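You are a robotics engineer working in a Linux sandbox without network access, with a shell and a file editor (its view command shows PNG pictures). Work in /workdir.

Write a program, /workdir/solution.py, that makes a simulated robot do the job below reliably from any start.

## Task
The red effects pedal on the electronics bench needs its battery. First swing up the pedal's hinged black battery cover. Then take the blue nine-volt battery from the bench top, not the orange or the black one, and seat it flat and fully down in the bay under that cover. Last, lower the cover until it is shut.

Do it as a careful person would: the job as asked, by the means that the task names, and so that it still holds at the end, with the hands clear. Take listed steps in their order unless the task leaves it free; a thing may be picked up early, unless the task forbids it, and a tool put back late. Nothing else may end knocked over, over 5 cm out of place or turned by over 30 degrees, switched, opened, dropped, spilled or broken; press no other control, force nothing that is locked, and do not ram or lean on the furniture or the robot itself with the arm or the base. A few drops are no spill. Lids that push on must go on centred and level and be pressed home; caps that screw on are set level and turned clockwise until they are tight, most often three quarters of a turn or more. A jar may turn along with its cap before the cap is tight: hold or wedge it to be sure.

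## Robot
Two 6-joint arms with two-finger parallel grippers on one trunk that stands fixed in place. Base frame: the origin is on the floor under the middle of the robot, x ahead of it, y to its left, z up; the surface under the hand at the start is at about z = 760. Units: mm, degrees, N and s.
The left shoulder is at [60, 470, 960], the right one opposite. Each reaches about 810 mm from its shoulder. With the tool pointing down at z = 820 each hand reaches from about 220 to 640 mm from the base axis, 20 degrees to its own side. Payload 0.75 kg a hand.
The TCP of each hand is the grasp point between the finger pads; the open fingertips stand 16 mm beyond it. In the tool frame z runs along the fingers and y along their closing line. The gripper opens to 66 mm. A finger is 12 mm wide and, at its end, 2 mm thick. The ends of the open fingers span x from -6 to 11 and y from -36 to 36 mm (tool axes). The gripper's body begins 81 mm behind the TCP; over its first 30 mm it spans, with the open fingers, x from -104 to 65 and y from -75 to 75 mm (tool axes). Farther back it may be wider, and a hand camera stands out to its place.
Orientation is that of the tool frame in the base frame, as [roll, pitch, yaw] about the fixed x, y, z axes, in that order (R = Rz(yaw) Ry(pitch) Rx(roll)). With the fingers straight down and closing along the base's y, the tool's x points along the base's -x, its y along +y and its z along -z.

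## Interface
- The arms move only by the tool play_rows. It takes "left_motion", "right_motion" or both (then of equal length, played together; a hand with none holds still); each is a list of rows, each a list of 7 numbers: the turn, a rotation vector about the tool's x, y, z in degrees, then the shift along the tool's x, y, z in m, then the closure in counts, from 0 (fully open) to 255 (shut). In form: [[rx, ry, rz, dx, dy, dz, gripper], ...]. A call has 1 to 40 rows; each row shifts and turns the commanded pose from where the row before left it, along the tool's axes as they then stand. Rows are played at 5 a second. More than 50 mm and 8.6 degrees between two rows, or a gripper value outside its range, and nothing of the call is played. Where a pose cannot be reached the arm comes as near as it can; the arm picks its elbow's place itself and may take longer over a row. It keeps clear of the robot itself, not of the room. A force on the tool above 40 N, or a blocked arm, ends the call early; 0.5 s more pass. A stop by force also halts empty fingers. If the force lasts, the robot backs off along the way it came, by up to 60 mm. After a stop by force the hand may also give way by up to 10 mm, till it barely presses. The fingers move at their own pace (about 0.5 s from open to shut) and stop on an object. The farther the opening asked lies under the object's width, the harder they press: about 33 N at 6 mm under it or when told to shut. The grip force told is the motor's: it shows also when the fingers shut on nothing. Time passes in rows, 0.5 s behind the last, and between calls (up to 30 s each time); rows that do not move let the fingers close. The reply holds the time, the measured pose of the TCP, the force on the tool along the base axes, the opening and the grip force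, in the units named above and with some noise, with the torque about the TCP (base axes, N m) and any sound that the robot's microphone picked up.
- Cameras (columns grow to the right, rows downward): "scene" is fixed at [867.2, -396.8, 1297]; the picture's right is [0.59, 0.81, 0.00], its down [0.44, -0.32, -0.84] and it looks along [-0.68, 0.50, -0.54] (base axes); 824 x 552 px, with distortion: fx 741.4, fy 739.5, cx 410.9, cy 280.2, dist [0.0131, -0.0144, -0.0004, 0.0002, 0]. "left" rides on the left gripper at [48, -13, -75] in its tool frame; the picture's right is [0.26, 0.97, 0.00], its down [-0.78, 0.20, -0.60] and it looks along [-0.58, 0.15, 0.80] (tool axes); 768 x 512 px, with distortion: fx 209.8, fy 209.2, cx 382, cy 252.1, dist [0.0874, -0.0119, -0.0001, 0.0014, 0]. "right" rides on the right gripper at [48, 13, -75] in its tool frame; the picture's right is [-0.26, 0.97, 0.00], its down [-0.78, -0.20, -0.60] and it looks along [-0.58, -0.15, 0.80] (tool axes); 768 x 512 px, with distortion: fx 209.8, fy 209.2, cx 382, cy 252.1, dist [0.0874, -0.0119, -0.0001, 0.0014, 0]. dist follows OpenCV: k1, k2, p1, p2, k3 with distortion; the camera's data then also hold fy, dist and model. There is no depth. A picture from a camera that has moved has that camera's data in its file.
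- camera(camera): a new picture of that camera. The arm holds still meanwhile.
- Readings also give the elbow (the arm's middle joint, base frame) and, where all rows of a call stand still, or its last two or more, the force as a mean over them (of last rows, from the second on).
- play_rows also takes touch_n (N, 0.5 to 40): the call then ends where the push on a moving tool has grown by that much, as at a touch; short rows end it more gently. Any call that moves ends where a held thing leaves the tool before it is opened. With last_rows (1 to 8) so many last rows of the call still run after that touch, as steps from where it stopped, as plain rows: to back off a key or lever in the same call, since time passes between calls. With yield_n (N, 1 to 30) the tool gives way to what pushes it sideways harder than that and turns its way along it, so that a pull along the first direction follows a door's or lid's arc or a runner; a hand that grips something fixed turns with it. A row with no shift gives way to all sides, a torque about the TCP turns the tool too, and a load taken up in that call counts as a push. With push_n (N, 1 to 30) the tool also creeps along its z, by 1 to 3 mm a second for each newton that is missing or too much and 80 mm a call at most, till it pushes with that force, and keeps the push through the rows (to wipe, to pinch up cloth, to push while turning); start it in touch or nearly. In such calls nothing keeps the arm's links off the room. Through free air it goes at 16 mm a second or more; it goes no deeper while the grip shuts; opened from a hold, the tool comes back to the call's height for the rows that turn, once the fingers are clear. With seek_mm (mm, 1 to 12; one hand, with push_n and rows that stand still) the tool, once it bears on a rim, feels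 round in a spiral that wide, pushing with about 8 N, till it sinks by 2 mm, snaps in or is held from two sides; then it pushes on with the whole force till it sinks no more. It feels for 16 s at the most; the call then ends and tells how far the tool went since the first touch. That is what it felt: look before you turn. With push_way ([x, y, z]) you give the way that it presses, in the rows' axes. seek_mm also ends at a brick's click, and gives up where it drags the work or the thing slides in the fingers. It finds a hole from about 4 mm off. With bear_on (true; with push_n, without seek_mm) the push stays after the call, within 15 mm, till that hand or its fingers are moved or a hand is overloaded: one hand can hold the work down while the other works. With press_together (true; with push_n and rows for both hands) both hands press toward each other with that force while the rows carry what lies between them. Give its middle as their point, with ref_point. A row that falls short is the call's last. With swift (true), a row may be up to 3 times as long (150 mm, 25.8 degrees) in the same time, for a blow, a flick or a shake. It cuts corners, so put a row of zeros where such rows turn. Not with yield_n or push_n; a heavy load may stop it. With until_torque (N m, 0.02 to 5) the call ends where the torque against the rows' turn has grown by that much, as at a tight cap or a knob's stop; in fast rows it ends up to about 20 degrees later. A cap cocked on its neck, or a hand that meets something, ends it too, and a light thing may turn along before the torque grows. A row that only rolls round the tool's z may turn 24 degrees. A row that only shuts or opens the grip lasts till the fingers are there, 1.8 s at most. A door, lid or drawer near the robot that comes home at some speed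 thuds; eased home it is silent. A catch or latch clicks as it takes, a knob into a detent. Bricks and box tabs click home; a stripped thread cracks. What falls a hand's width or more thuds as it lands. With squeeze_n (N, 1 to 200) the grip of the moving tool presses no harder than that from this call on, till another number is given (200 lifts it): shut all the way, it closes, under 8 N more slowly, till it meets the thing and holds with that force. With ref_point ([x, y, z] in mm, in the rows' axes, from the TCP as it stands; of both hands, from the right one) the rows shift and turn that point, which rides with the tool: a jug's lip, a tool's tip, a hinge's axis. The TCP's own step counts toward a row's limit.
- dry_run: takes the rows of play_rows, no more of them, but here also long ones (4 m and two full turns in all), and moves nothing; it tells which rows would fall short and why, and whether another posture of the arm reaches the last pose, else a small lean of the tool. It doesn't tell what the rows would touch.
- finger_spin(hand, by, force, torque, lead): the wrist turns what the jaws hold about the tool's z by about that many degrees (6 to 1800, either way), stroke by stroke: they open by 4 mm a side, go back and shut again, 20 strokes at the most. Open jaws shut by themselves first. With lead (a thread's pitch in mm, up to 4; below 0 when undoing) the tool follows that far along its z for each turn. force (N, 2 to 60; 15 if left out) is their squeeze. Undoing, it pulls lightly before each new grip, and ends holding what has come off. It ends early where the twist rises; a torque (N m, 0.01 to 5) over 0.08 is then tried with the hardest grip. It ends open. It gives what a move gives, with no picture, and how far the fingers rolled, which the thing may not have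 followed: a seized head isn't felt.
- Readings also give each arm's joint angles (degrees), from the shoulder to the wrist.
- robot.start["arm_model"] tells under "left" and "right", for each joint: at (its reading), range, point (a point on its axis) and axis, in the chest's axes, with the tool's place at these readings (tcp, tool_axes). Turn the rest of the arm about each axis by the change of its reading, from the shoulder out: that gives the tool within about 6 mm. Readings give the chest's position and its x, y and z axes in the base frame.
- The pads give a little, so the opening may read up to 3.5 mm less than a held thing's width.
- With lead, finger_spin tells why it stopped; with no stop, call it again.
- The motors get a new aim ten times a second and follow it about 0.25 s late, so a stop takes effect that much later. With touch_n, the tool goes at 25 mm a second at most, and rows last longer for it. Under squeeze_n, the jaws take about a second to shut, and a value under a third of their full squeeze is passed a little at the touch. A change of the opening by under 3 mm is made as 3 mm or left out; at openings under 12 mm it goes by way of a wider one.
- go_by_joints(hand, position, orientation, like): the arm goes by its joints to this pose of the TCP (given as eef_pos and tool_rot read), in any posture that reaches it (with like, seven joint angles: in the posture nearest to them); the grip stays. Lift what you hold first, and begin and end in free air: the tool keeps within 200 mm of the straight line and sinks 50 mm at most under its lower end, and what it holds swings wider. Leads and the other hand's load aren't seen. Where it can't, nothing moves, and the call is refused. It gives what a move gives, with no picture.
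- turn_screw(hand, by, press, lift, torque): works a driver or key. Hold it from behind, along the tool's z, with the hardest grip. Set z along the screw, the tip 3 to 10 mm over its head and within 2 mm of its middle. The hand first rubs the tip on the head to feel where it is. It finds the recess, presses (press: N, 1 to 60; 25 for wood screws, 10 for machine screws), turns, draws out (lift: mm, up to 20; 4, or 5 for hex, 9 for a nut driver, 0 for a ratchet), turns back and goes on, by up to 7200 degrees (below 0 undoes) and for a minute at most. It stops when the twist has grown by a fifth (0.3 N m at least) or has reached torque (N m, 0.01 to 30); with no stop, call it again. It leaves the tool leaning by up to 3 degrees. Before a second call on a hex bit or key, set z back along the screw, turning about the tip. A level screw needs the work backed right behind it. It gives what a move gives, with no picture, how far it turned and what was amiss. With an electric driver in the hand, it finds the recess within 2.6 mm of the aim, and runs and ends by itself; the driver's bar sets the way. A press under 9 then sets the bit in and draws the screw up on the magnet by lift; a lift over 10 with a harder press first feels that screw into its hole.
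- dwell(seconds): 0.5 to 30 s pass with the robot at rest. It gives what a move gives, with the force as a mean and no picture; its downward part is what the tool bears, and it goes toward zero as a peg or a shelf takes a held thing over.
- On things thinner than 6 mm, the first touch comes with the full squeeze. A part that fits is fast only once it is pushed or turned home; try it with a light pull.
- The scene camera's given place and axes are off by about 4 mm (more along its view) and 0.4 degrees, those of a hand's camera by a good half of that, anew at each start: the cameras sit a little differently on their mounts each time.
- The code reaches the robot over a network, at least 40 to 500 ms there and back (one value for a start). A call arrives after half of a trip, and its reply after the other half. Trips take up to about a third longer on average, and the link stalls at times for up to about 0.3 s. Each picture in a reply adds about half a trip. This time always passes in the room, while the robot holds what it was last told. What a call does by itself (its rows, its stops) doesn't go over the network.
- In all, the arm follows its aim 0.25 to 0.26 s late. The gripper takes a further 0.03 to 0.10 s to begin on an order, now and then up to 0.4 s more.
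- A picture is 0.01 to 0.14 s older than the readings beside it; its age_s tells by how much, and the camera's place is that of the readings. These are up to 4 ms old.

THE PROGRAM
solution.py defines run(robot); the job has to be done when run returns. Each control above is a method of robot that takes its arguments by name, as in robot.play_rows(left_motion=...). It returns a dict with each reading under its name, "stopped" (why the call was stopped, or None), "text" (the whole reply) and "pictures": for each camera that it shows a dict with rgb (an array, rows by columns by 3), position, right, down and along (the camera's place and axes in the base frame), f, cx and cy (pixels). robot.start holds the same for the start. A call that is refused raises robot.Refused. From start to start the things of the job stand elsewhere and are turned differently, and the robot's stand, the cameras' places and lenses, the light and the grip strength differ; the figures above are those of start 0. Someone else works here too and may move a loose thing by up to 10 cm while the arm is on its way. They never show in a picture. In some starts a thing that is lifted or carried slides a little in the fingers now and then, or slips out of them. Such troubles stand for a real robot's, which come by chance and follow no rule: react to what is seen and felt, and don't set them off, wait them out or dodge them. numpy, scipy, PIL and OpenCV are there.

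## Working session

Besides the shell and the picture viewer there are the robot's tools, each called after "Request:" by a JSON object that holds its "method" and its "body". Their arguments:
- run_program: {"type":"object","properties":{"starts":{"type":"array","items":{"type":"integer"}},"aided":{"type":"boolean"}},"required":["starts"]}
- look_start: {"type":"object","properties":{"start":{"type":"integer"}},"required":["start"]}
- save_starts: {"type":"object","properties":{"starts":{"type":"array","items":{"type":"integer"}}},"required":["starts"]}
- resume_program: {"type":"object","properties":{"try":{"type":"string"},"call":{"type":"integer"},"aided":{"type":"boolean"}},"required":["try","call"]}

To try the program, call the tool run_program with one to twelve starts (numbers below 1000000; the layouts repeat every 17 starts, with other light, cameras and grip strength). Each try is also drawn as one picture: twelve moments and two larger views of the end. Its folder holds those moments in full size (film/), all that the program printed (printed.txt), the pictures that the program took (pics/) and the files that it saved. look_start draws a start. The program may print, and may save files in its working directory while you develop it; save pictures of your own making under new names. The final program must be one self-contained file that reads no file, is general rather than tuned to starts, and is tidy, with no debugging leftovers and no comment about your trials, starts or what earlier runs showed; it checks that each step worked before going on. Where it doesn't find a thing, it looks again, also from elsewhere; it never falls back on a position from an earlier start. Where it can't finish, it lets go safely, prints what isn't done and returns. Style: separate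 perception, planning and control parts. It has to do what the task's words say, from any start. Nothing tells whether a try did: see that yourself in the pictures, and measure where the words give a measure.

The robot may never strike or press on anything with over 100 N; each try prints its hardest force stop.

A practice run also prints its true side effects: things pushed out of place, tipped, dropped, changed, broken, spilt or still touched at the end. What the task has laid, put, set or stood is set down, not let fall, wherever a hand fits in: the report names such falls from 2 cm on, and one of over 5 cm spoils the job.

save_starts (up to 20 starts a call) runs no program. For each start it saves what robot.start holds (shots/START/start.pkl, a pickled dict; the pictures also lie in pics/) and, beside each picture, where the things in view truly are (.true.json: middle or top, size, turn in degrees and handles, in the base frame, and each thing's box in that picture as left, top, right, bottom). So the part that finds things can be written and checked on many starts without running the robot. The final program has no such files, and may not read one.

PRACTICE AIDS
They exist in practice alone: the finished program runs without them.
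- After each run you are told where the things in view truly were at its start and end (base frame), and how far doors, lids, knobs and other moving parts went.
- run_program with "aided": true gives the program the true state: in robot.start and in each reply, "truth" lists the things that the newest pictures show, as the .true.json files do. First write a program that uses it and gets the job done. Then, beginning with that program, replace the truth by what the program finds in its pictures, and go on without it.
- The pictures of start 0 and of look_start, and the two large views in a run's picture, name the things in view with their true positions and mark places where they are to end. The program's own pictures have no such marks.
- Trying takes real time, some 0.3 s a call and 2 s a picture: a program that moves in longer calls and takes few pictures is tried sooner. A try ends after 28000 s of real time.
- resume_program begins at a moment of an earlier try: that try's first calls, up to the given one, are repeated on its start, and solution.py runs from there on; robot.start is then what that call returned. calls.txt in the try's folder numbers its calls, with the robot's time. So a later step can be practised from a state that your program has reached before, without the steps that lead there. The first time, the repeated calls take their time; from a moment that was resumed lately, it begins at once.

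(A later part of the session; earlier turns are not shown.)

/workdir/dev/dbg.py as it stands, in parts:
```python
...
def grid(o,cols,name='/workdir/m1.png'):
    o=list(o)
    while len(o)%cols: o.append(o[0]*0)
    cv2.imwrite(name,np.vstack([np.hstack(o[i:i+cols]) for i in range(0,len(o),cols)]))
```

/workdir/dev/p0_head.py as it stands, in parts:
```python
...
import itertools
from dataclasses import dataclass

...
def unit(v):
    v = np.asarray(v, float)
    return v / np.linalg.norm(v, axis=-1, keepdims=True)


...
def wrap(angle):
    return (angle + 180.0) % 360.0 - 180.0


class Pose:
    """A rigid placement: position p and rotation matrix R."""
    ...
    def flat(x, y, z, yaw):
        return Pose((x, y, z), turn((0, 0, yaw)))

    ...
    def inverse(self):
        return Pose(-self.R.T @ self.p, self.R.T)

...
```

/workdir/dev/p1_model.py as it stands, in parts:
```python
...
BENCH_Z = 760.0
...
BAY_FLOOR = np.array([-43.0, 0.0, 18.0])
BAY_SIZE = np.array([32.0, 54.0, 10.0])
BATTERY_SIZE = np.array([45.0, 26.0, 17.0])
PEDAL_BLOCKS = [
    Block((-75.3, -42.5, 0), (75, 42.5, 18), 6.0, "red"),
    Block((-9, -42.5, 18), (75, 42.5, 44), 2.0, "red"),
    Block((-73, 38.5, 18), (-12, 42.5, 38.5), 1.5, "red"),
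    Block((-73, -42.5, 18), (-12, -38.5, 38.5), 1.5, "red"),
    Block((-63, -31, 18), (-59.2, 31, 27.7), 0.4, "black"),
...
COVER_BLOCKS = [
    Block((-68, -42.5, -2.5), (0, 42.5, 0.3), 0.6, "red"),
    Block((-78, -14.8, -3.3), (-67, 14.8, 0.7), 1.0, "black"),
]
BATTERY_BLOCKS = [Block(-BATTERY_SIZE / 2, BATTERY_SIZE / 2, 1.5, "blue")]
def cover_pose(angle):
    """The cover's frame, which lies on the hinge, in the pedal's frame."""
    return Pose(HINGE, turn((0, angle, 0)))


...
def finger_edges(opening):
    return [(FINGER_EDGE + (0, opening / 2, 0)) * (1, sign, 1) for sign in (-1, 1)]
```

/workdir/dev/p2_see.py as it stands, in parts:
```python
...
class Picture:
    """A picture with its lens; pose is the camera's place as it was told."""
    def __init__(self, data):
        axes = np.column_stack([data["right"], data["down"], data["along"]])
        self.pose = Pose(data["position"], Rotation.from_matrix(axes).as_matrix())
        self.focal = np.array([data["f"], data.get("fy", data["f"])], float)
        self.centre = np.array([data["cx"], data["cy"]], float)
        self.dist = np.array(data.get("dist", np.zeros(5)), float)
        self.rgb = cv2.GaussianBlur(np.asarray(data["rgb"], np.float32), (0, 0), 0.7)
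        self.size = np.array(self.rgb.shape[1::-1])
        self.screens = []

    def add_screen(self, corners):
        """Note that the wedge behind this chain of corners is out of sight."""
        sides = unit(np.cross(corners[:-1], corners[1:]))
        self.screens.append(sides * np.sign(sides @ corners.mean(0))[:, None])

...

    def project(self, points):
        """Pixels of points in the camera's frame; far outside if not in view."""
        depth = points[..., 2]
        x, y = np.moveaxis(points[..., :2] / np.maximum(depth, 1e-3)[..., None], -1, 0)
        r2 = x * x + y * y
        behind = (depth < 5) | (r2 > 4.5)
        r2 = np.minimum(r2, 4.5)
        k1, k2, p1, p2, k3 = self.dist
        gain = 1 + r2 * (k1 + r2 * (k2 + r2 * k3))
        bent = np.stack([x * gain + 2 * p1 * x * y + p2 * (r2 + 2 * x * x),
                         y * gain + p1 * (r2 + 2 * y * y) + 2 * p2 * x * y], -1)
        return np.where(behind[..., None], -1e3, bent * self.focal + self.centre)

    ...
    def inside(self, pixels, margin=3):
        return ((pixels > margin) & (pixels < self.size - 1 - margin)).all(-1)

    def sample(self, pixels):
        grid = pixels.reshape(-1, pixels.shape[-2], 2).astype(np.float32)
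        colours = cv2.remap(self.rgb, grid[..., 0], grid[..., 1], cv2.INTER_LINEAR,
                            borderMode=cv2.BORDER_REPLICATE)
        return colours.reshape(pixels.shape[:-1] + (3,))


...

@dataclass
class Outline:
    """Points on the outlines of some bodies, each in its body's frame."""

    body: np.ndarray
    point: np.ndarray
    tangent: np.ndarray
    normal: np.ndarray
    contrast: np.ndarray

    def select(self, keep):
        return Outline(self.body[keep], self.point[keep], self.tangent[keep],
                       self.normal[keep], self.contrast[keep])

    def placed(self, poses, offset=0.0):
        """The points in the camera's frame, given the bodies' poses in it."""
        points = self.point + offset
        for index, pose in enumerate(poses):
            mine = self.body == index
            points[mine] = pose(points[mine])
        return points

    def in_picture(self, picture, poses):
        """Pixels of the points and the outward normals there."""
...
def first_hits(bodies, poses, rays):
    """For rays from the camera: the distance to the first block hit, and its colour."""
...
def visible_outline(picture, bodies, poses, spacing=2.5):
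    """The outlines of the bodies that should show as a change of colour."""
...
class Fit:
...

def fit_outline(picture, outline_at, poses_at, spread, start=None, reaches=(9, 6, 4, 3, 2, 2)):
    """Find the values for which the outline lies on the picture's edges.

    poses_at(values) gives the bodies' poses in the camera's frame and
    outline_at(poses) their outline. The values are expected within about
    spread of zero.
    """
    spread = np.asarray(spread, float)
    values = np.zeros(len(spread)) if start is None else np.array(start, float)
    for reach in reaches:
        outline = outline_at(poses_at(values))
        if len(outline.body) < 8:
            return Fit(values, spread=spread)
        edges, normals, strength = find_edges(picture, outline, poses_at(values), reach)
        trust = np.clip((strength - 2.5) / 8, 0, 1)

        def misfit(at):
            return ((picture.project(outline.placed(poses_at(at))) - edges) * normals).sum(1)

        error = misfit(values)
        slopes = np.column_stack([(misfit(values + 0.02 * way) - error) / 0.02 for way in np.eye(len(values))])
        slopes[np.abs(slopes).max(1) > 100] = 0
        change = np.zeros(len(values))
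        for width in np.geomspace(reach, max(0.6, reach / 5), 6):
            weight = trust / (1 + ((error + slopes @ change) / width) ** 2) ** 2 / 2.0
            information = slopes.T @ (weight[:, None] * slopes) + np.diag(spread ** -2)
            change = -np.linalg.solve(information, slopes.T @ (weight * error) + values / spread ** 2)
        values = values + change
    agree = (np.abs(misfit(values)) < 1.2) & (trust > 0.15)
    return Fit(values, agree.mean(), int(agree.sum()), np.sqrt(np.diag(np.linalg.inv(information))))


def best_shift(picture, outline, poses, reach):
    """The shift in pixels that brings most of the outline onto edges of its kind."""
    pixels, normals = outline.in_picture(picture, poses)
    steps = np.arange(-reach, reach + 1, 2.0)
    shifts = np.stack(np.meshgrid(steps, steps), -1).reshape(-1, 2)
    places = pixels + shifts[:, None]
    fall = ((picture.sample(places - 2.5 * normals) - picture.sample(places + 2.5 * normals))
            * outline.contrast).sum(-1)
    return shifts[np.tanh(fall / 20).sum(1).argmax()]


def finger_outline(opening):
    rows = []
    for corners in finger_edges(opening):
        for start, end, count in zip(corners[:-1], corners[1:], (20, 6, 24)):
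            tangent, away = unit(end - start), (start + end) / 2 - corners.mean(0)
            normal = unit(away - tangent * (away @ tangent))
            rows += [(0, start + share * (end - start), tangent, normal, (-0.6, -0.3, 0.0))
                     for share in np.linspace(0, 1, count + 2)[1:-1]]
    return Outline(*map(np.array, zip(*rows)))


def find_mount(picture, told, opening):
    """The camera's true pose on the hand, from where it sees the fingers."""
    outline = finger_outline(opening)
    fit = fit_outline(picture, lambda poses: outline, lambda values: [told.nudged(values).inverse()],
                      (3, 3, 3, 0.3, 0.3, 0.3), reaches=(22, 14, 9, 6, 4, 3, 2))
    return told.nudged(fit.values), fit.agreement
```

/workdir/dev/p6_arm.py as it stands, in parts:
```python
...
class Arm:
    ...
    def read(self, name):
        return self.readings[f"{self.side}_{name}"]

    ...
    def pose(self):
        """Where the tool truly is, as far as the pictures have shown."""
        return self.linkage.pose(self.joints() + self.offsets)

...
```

View /workdir/m1.png

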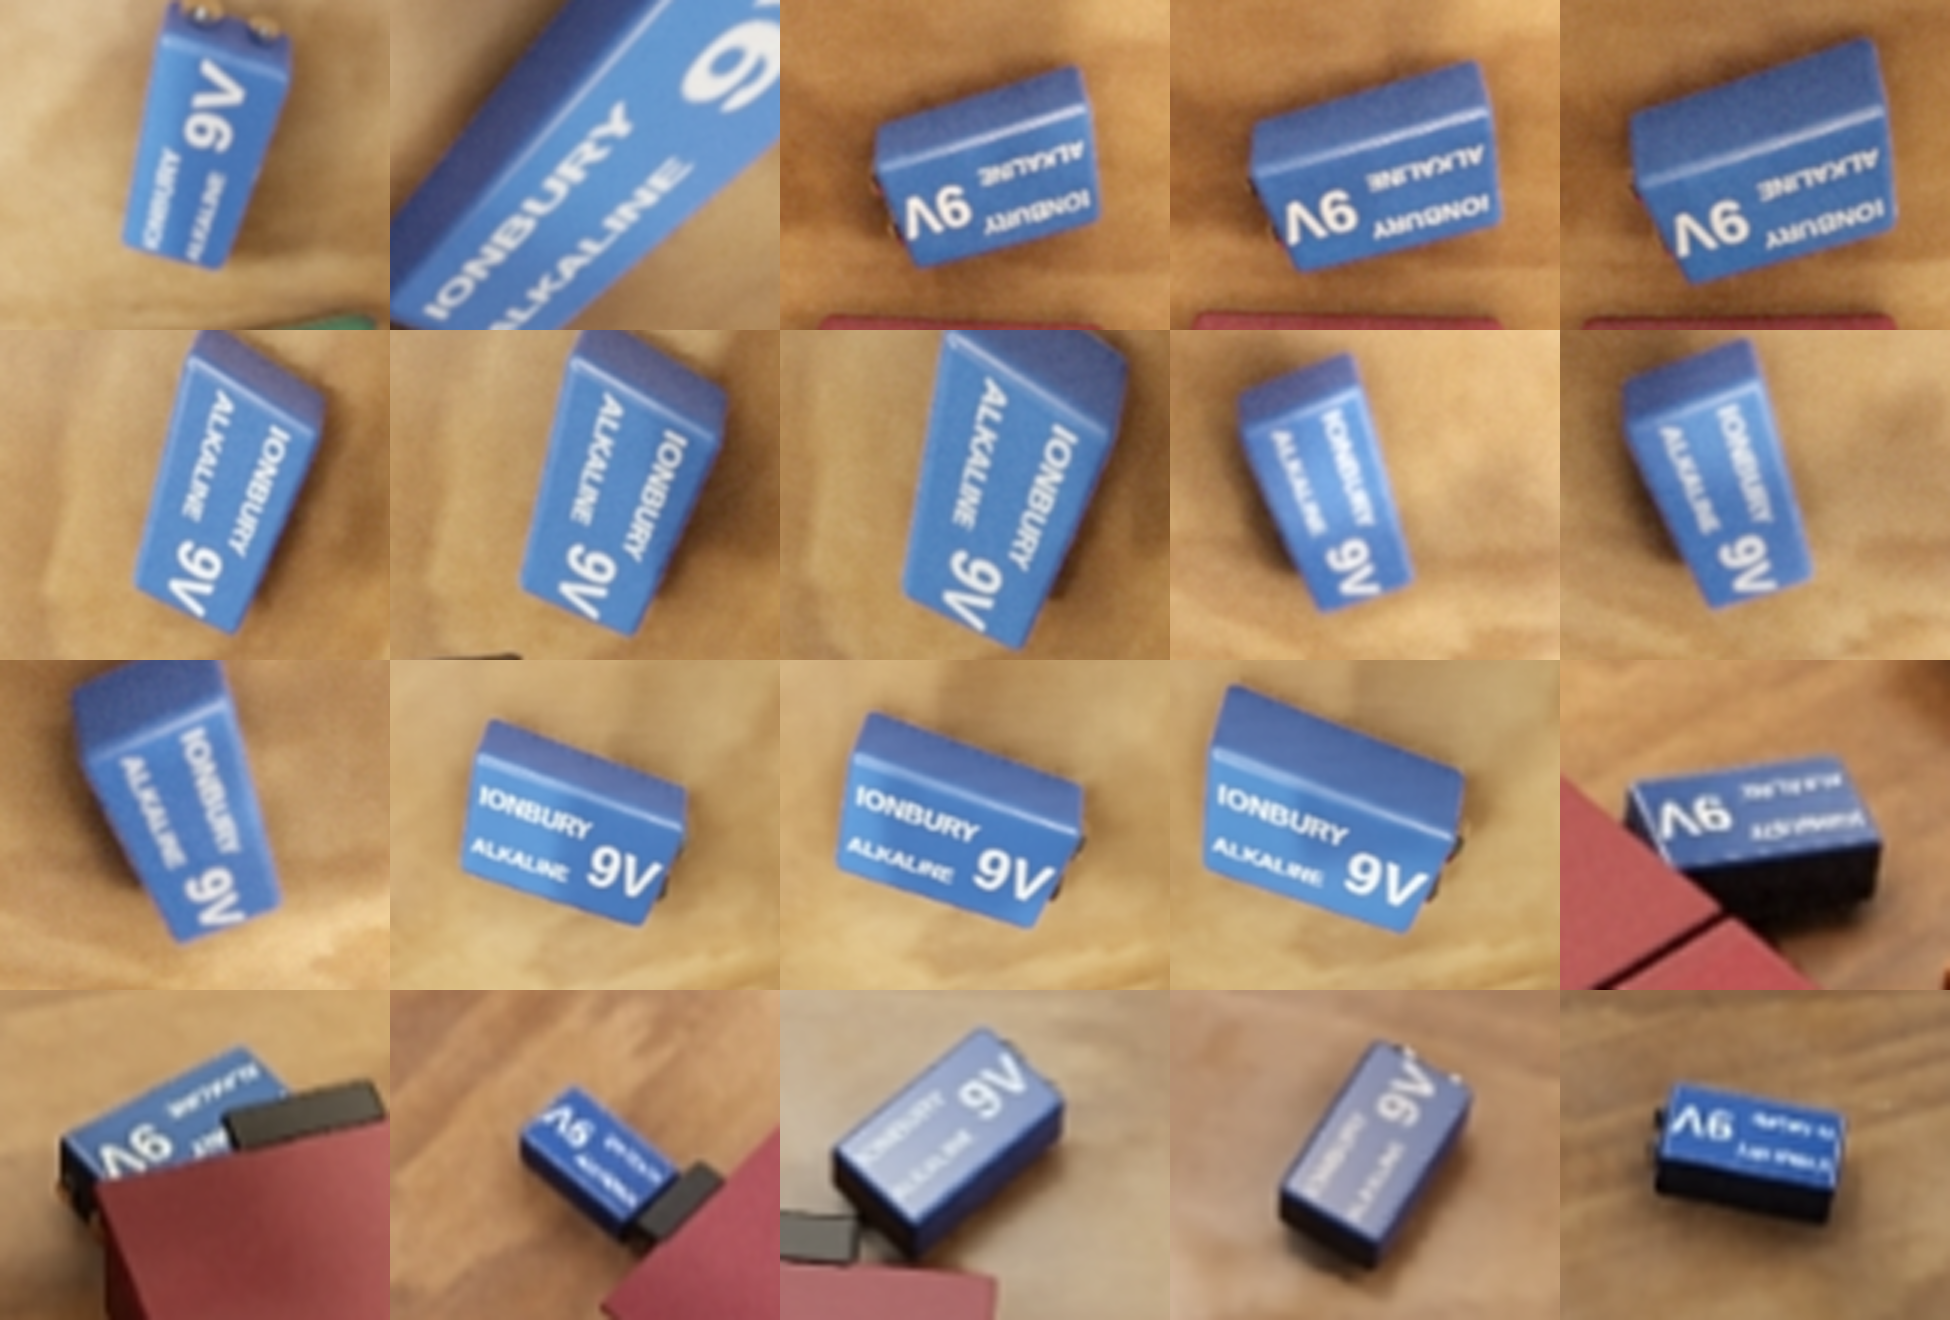

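```bash
cd /workdir/dev; python3 - <<'E'
s=open('p2_see.py').read()
a=s.index('    def add_screen('); b=s.index('    def project(')
s=s[:a]+'''    def add_fingers(self, mount, opening):
        """Note where the fingers of the camera's own hand block its view."""
        self.mount, self.opening = mount, opening
        for corners in map(mount.inverse(), finger_edges(opening)):
            sides = unit(np.cross(corners[:-1], corners[1:]))
            self.screens.append(sides * np.sign(sides @ corners.mean(0))[:, None])

    def screened(self, points):
        hidden = np.zeros(len(points), bool)
        for sides in self.screens:
            hidden |= (unit(points) @ sides.T > -0.015).all(1)
        if self.opening > 22:
            hidden &= np.abs(self.mount(points)[:, 1]) > self.opening / 2 + 2
        return hidden

'''+s[b:]
s=s.replace("        self.screens = []\n","        self.screens, self.mount, self.opening = [], None, 0.0\n")
a=s.index('@dataclass\nclass Fit:'); b=s.index('def fit_outline(')
s=s[:a]+'''@dataclass
class Fit:
    """Fitted values, and for each outline point its body and whether it lies on an edge."""

    values: np.ndarray
    body: np.ndarray
    agrees: np.ndarray

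    def count(self, *bodies):
        return int(self.agrees[np.isin(self.body, bodies)].sum())

    def share(self, *bodies):
        return self.count(*bodies) / max(np.isin(self.body, bodies).sum(), 1)


'''+s[b:]
s=s.replace("return Fit(values, spread=spread)","return Fit(values, outline.body, np.zeros(len(outline.body), bool))")
s=s.replace('''    agree = (np.abs(misfit(values)) < 1.2) & (trust > 0.15)
    return Fit(values, agree.mean(), int(agree.sum()), np.sqrt(np.diag(np.linalg.inv(information))))
''','''    return Fit(values, outline.body, (np.abs(misfit(values)) < 1.2) & (trust > 0.15))
''')
s=s.replace("fit.agreement","fit.share(0)")
a=s.index('def best_shift('); b=s.index('def finger_outline(')
s=s[:a]+s[b:]
open('p2_see.py','w').write(s)
E
cat > p3_scene.py <<'E'
PEDAL, COVER, BATTERY = range(3)


@dataclass
class Scene:
    """Where things are believed to be; a held battery is given in the tool's frame."""

    pedal: Pose
    cover: float = 0.0
    battery: Pose = None
    held: bool = False

    def blocks(self):
        return [PEDAL_BLOCKS, COVER_BLOCKS] + [BATTERY_BLOCKS] * (self.battery is not None)

    def poses(self):
        return [self.pedal, self.pedal @ cover_pose(self.cover)] + [self.battery] * (self.battery is not None)

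    def nudged(self, steps):
        """Moved by the pedal's x, y and turn, the cover's angle and the battery's six steps."""
        pedal = self.pedal.nudged(np.array([steps[0], steps[1], 0, 0, 0, steps[2]]))
        return Scene(pedal, self.cover + steps[3], self.battery and self.battery.nudged(steps[4:]), self.held)


# How far a battery may be from where it is believed, in its six steps.
LYING = (6, 6, 0.1, 0.1, 0.1, 6)
LOOSE = (4, 4, 4, 8, 8, 8)
GRIPPED = (3, 1.5, 3, 1.5, 6, 2)


@dataclass
class View:
    """A picture, and its camera's pose as it depends on six unknown errors."""

    picture: Picture
    camera_at: callable
    spread: np.ndarray

    def seen_from(self, scene, errors):
        """The poses of the scene's bodies in the camera's frame."""
        poses = [self.camera_at(errors).inverse() @ pose for pose in scene.poses()]
        if scene.held:
            poses[BATTERY] = self.picture.mount.inverse() @ scene.battery
        return poses

    def outline(self, scene):
        poses = self.seen_from(scene, np.zeros(6))
        return visible_outline(self.picture, scene.blocks(), poses), poses

    def pixels(self, points):
        return self.picture.project(self.camera_at(np.zeros(6)).inverse()(points))


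@dataclass
class Match:
    scene: Scene
    errors: np.ndarray
    fit: Fit

    def shows_pedal(self):
        return self.fit.share(PEDAL, COVER) > 0.62 and self.fit.count(PEDAL, COVER) > 50

    def shows_cover(self):
        return self.fit.share(COVER) > 0.6 and self.fit.count(COVER) > 20

    def shows_battery(self):
        return self.fit.share(BATTERY) > 0.62 and self.fit.count(BATTERY) > 15


def match(view, scene, pedal=(3, 3, 1.5), cover=2.0, battery=LYING, start=None):
    """Fit the scene to a view; pedal, cover and battery tell how sure each is beforehand."""
    fit = fit_outline(view.picture, lambda poses: visible_outline(view.picture, scene.blocks(), poses),
                      lambda values: view.seen_from(scene.nudged(values[6:]), values[:6]),
                      np.r_[view.spread, pedal, cover, battery], start)
    return Match(scene.nudged(fit.values[6:]), fit.values[:6], fit)


def edge_scores(view, outline, poses, shifts, gap):
    """How well the outline lies on edges of its kind, for each shift in the base frame."""
    picture = view.picture
    _, normals = outline.in_picture(picture, poses)
    pixels = picture.project(outline.placed(poses) + (shifts @ view.camera_at(np.zeros(6)).R)[:, None])
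    fall = ((picture.sample(pixels - gap * normals) - picture.sample(pixels + gap * normals))
            * outline.contrast).sum(-1)
    return (np.tanh(fall / 20) * picture.inside(pixels)).sum(1)


def colour_mask(rgb, colour):
    red, green, blue = np.moveaxis(rgb, -1, 0) / (rgb.sum(-1) + 30)
    if colour == "red":
        return (red - green > 0.11) & (blue - green > -0.03)
    if colour == "blue":
        return blue - red > 0.02
    return (red - blue > 0.04) & (green - blue > 0.3 * (red - green)) & (red > green) & (rgb.max(-1) > 25)


def colour_spots(view, colour, height, least, most):
    """Places at a height over the bench where a patch of a colour shows, of least to most mm²."""
    picture, camera = view.picture, view.camera_at(np.zeros(6))
    mask = cv2.morphologyEx(colour_mask(picture.rgb, colour).astype(np.uint8), cv2.MORPH_CLOSE, np.ones((5, 5)))
    _, _, sizes, centres = cv2.connectedComponentsWithStats(mask)
    spots = []
    for area, centre in zip(sizes[1:, cv2.CC_STAT_AREA], centres[1:]):
        if area < 40:
            continue
        ray, beside, below = picture.rays(centre + [(0, 0), (1, 0), (0, 1)]) @ camera.R.T
        distance = (BENCH_Z + height - camera.p[2]) / min(ray[2], -1e-3)
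        size = area * np.linalg.norm(np.cross(beside - ray, below - ray)) * distance ** 2
        place = camera.p + distance * ray
        if least < size < most and 250 < place[0] < 750 and abs(place[1]) < 450:
            spots.append((size, place))
    return [place for _, place in sorted(spots, key=lambda spot: -spot[0])]


def best_places(view, scene_at, bodies, spot, yaws, reach, step):
    """The three scenes that suit the view best, of those with a thing near a spot."""
    steps = np.arange(-reach, reach + 0.1, step)
    shifts = np.array([(x, y, 0) for x in steps for y in steps])
    distance = np.linalg.norm(spot - view.camera_at(np.zeros(6)).p)
    gap = max(2.0, step * view.picture.focal[0] / distance)
    found = []
    for yaw in yaws:
        outline, poses = view.outline(scene_at(spot, yaw))
        outline = outline.select(np.isin(outline.body, bodies))
        if len(outline.body):
            scores = edge_scores(view, outline, poses, shifts, gap)
            found.append((scores.max(), scene_at(spot + shifts[scores.argmax()], yaw)))
    return [scene for _, scene in sorted(found, key=lambda item: -item[0])[:3]]


def find_pedal(view, cover=0.0):
    """Search the whole view for the pedal."""
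    def scene_at(place, yaw):
        return Scene(Pose.flat(place[0], place[1], BENCH_Z, yaw), cover)

    matches = [match(view, scene, pedal=(10, 10, 5))
               for spot in colour_spots(view, "red", 35, 2500, 40000)[:2]
               for scene in best_places(view, scene_at, (PEDAL, COVER), spot, range(-90, 91, 6), 60, 5)]
    return max((found for found in matches if found.shows_pedal()),
               key=lambda found: found.fit.count(PEDAL, COVER), default=None)


def find_cover(view, scene):
    """Fit the scene, whatever the cover's angle is."""
    def score(angle):
        outline, poses = view.outline(replace(scene, cover=angle))
        outline = outline.select(outline.body == COVER)
        return edge_scores(view, outline, poses, np.zeros((1, 3)), 4.0)[0] if len(outline.body) else 0

    angles = sorted(range(0, 101, 4), key=score)[-3:] + [scene.cover]
    return max((match(view, replace(scene, cover=angle), cover=5.0) for angle in angles),
               key=lambda found: found.fit.count(PEDAL, COVER) * found.fit.share(PEDAL, COVER))


def top_colours(view, found):
    """The colours on the battery's top, in rows along its length; NaN where it is hidden."""
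    poses = view.seen_from(found.scene, found.errors)
    along, across = np.meshgrid(np.linspace(-19, 19, 20), np.linspace(-9, 9, 13))
    points = poses[BATTERY](np.c_[along.ravel(), across.ravel(), np.full(along.size, BATTERY_SIZE[2] / 2)])
    pixels = view.picture.project(points)
    colours = view.picture.sample(pixels)
    in_sight = first_hits(found.scene.blocks(), poses, unit(points))[1] == "blue"
    colours[~in_sight | view.picture.screened(points) | ~view.picture.inside(pixels)] = np.nan
    return colours.reshape(along.shape + (3,))


def is_blue(view, found):
    colours = top_colours(view, found).reshape(-1, 3)
    colours = colours[~np.isnan(colours[:, 0])]
    return len(colours) > 40 and np.median((colours[:, 2] - colours[:, 0]) / (colours.sum(1) + 30)) > 0.005


def terminals_ahead(view, found):
    """Above zero if the terminals are at the battery's +x end, below if at the other.

    The label's large letters cross its middle at the terminals' end; at the
    other end the middle is plain, between two lines of small letters.
    """
    light = top_colours(view, found)[..., 0]
    middle = light[5:8].mean(0) - (light[1:4].mean(0) + light[9:12].mean(0)) / 2
    ends = [middle[-7:], middle[:9]]
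    if any(np.isnan(end).all() for end in ends):
        return 0.0
    return (np.nanmean(ends[0]) - np.nanmean(ends[1])) / np.nanmean(light)


def find_battery(view, scene):
    """Search the whole view for the blue battery, on the bench or in the pedal."""
    def scene_at(place, yaw):
        return replace(scene, battery=Pose.flat(*place, yaw), held=False)

    matches = []
    for height in (0, BAY_FLOOR[2] + BAY_SIZE[2] / 2):
        for spot in colour_spots(view, "blue", height + 14, 120, 2500)[:4]:
            in_pedal = (np.abs(scene.pedal.inverse()(spot)[:2]) < (80, 42)).all()
            if height and not in_pedal:
                continue
            spot[2] -= 14 - BATTERY_SIZE[2] / 2
            matches += [match(view, guess, battery=LOOSE if height else LYING)
                        for guess in best_places(view, scene_at, (BATTERY,), spot, range(0, 180, 10), 20, 2.5)]
    return max((found for found in matches if found.shows_battery() and is_blue(view, found)),
               key=lambda found: found.fit.count(BATTERY) * found.fit.share(BATTERY), default=None)


def find_clutter(view, scene):
    """Points on the bench that are covered by other things than the pedal and the battery."""
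    x, y = np.meshgrid(np.arange(290, 720, 6.0), np.arange(-400, 400, 6.0))
    points = np.stack([x, y, np.full(x.shape, BENCH_Z)], -1).reshape(-1, 3)
    pixels = view.pixels(points)
    rays = unit(view.camera_at(np.zeros(6)).inverse()(points))
    known = first_hits(scene.blocks(), view.seen_from(scene, np.zeros(6)), rays)[1] != "bench"
    known = cv2.dilate(known.reshape(x.shape).astype(np.uint8), np.ones((5, 5))).ravel() > 0
    covered = ~colour_mask(view.picture.sample(pixels), "bench") & view.picture.inside(pixels) & ~known
    covered = cv2.morphologyEx(covered.reshape(x.shape).astype(np.uint8), cv2.MORPH_OPEN, np.ones((2, 2)))
    return points[covered.ravel() > 0]


def scene_view(data):
    picture = Picture(data)
    return View(picture, picture.pose.nudged, np.array([1.0, 1.0, 3.0, 0.05, 0.05, 0.05]))


E
sed -i 's/from dataclasses import dataclass/from dataclasses import dataclass, replace/' p0_head.py
cat > t1.py <<'E'
for f in ('p0_head','p1_model','p2_see','p3_scene','dbg'): exec(open(f+'.py').read())
import time; o=[]
for s in range(17):
    t=time.time(); v=scene_view(pickle.load(open(f'../shots/{s}/start.pkl','rb'))['pictures']['scene']); T=json.load(open(glob.glob(f'../shots/{s}/pics/*scene.true.json')[0]))['things']
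    b=min([t for t in T if t['name']=='nine-volt battery'],key=lambda t:t['centre'][0]); p=[t for t in T if t['name']=='overdrive pedal'][0]
    m=find_pedal(v)
    if m is None: print(s,'no pedal'); continue
    n=find_battery(v,m.scene)
    print(s,(m.scene.pedal.p-p['centre'])[:2],round(m.scene.pedal.yaw,1),round(m.fit.share(0,1),2),m.fit.count(0,1),'| bat',*([] if n is None else [(n.scene.battery.p-b['centre']),round(wrap(n.scene.battery.yaw-b['yaw'])),round(n.fit.share(2),2),n.fit.count(2),round(terminals_ahead(v,n),2)]),round(time.time()-t,1))
    im=v.picture.rgb[:,:,::-1].astype(np.uint8).copy()
    for q in v.pixels(find_clutter(v,(n or m).scene)): cv2.circle(im,tuple(q.astype(int)),2,(0,255,255),-1)
    o.append(cv2.resize(im[152:],(412,200),interpolation=cv2.INTER_AREA))
grid(o,4)
E
python3 t1.py
```

```text
0 [-0.81  0.15] -0.4 0.94 151 | bat [ 0.75 -1.97  0.5 ] 179 0.78 35 -0.84 3.5
1 [-2.93 -0.46] -0.2 0.93 138 | bat [-1.72 -0.11  0.5 ] 179 0.91 31 0.0 3.4
2 [-7.2  -3.51] 0.0 0.96 222 | bat [-7.1 -3.4  0.5] -2 0.67 43 1.39 5.5
3 [ 1.52 -6.56] -0.1 0.82 149 | bat [ 1.42 -5.67  0.5 ] 2 1.0 64 1.26 2.7
4 [2.86 1.89] -0.5 0.75 187 | bat [4.66 1.58 0.5 ] -178 0.94 48 -0.96 5.9
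5 [ 4.17 -2.86] -0.2 0.8 192 | bat [ 4.42 -3.41  0.5 ] -180 0.86 37 -0.51 2.9
6 [-7.22  0.4 ] -0.1 0.75 150 | bat [-7.65  1.1   0.5 ] 1 0.86 55 1.15 4.2
7 [-7.13  7.17] 0.2 0.86 195 | bat [-7.64  6.12  0.5 ] -1 1.0 64 0.82 3.4
8 [ 4.12 -2.77] -0.0 1.0 214 | bat [ 3.94 -3.63  0.5 ] -177 0.84 54 -1.15 4.3
9 [-1.12 -5.34] 0.2 0.97 208 | bat [-1.77 -5.99  0.5 ] 1 0.82 50 0.31 4.0
10 [-5.13  0.81] -0.2 0.9 196 | bat [-5.84  2.04  0.5 ] 0 1.0 64 1.14 2.2
11 [-1.58  2.58] 0.3 0.81 164 | bat [-2.16  1.63  0.5 ] 1 0.95 61 0.41 4.2
12 [-1.09 -0.09] -0.3 1.0 147 | bat [0.66 0.17 0.5 ] -1 0.8 51 1.01 4.3
13 [-2.98 -7.72] 0.4 0.93 213 | bat [-4.39 -7.7   0.5 ] 179 0.88 56 -0.71 4.6
14 [ 6.76 -0.74] 0.2 0.99 151 | bat [ 5.43 -1.18  0.5 ] 1 0.98 63 0.59 3.9
15 [-8.44  4.54] -0.0 0.91 211 | bat [-7.85  3.87  0.5 ] 177 0.89 57 -0.74 4.6
16 [-0.86 -1.84] -0.1 0.8 158 | bat [-1.31 -1.25  0.5 ] -179 1.0 64 -1.19 4.4
```

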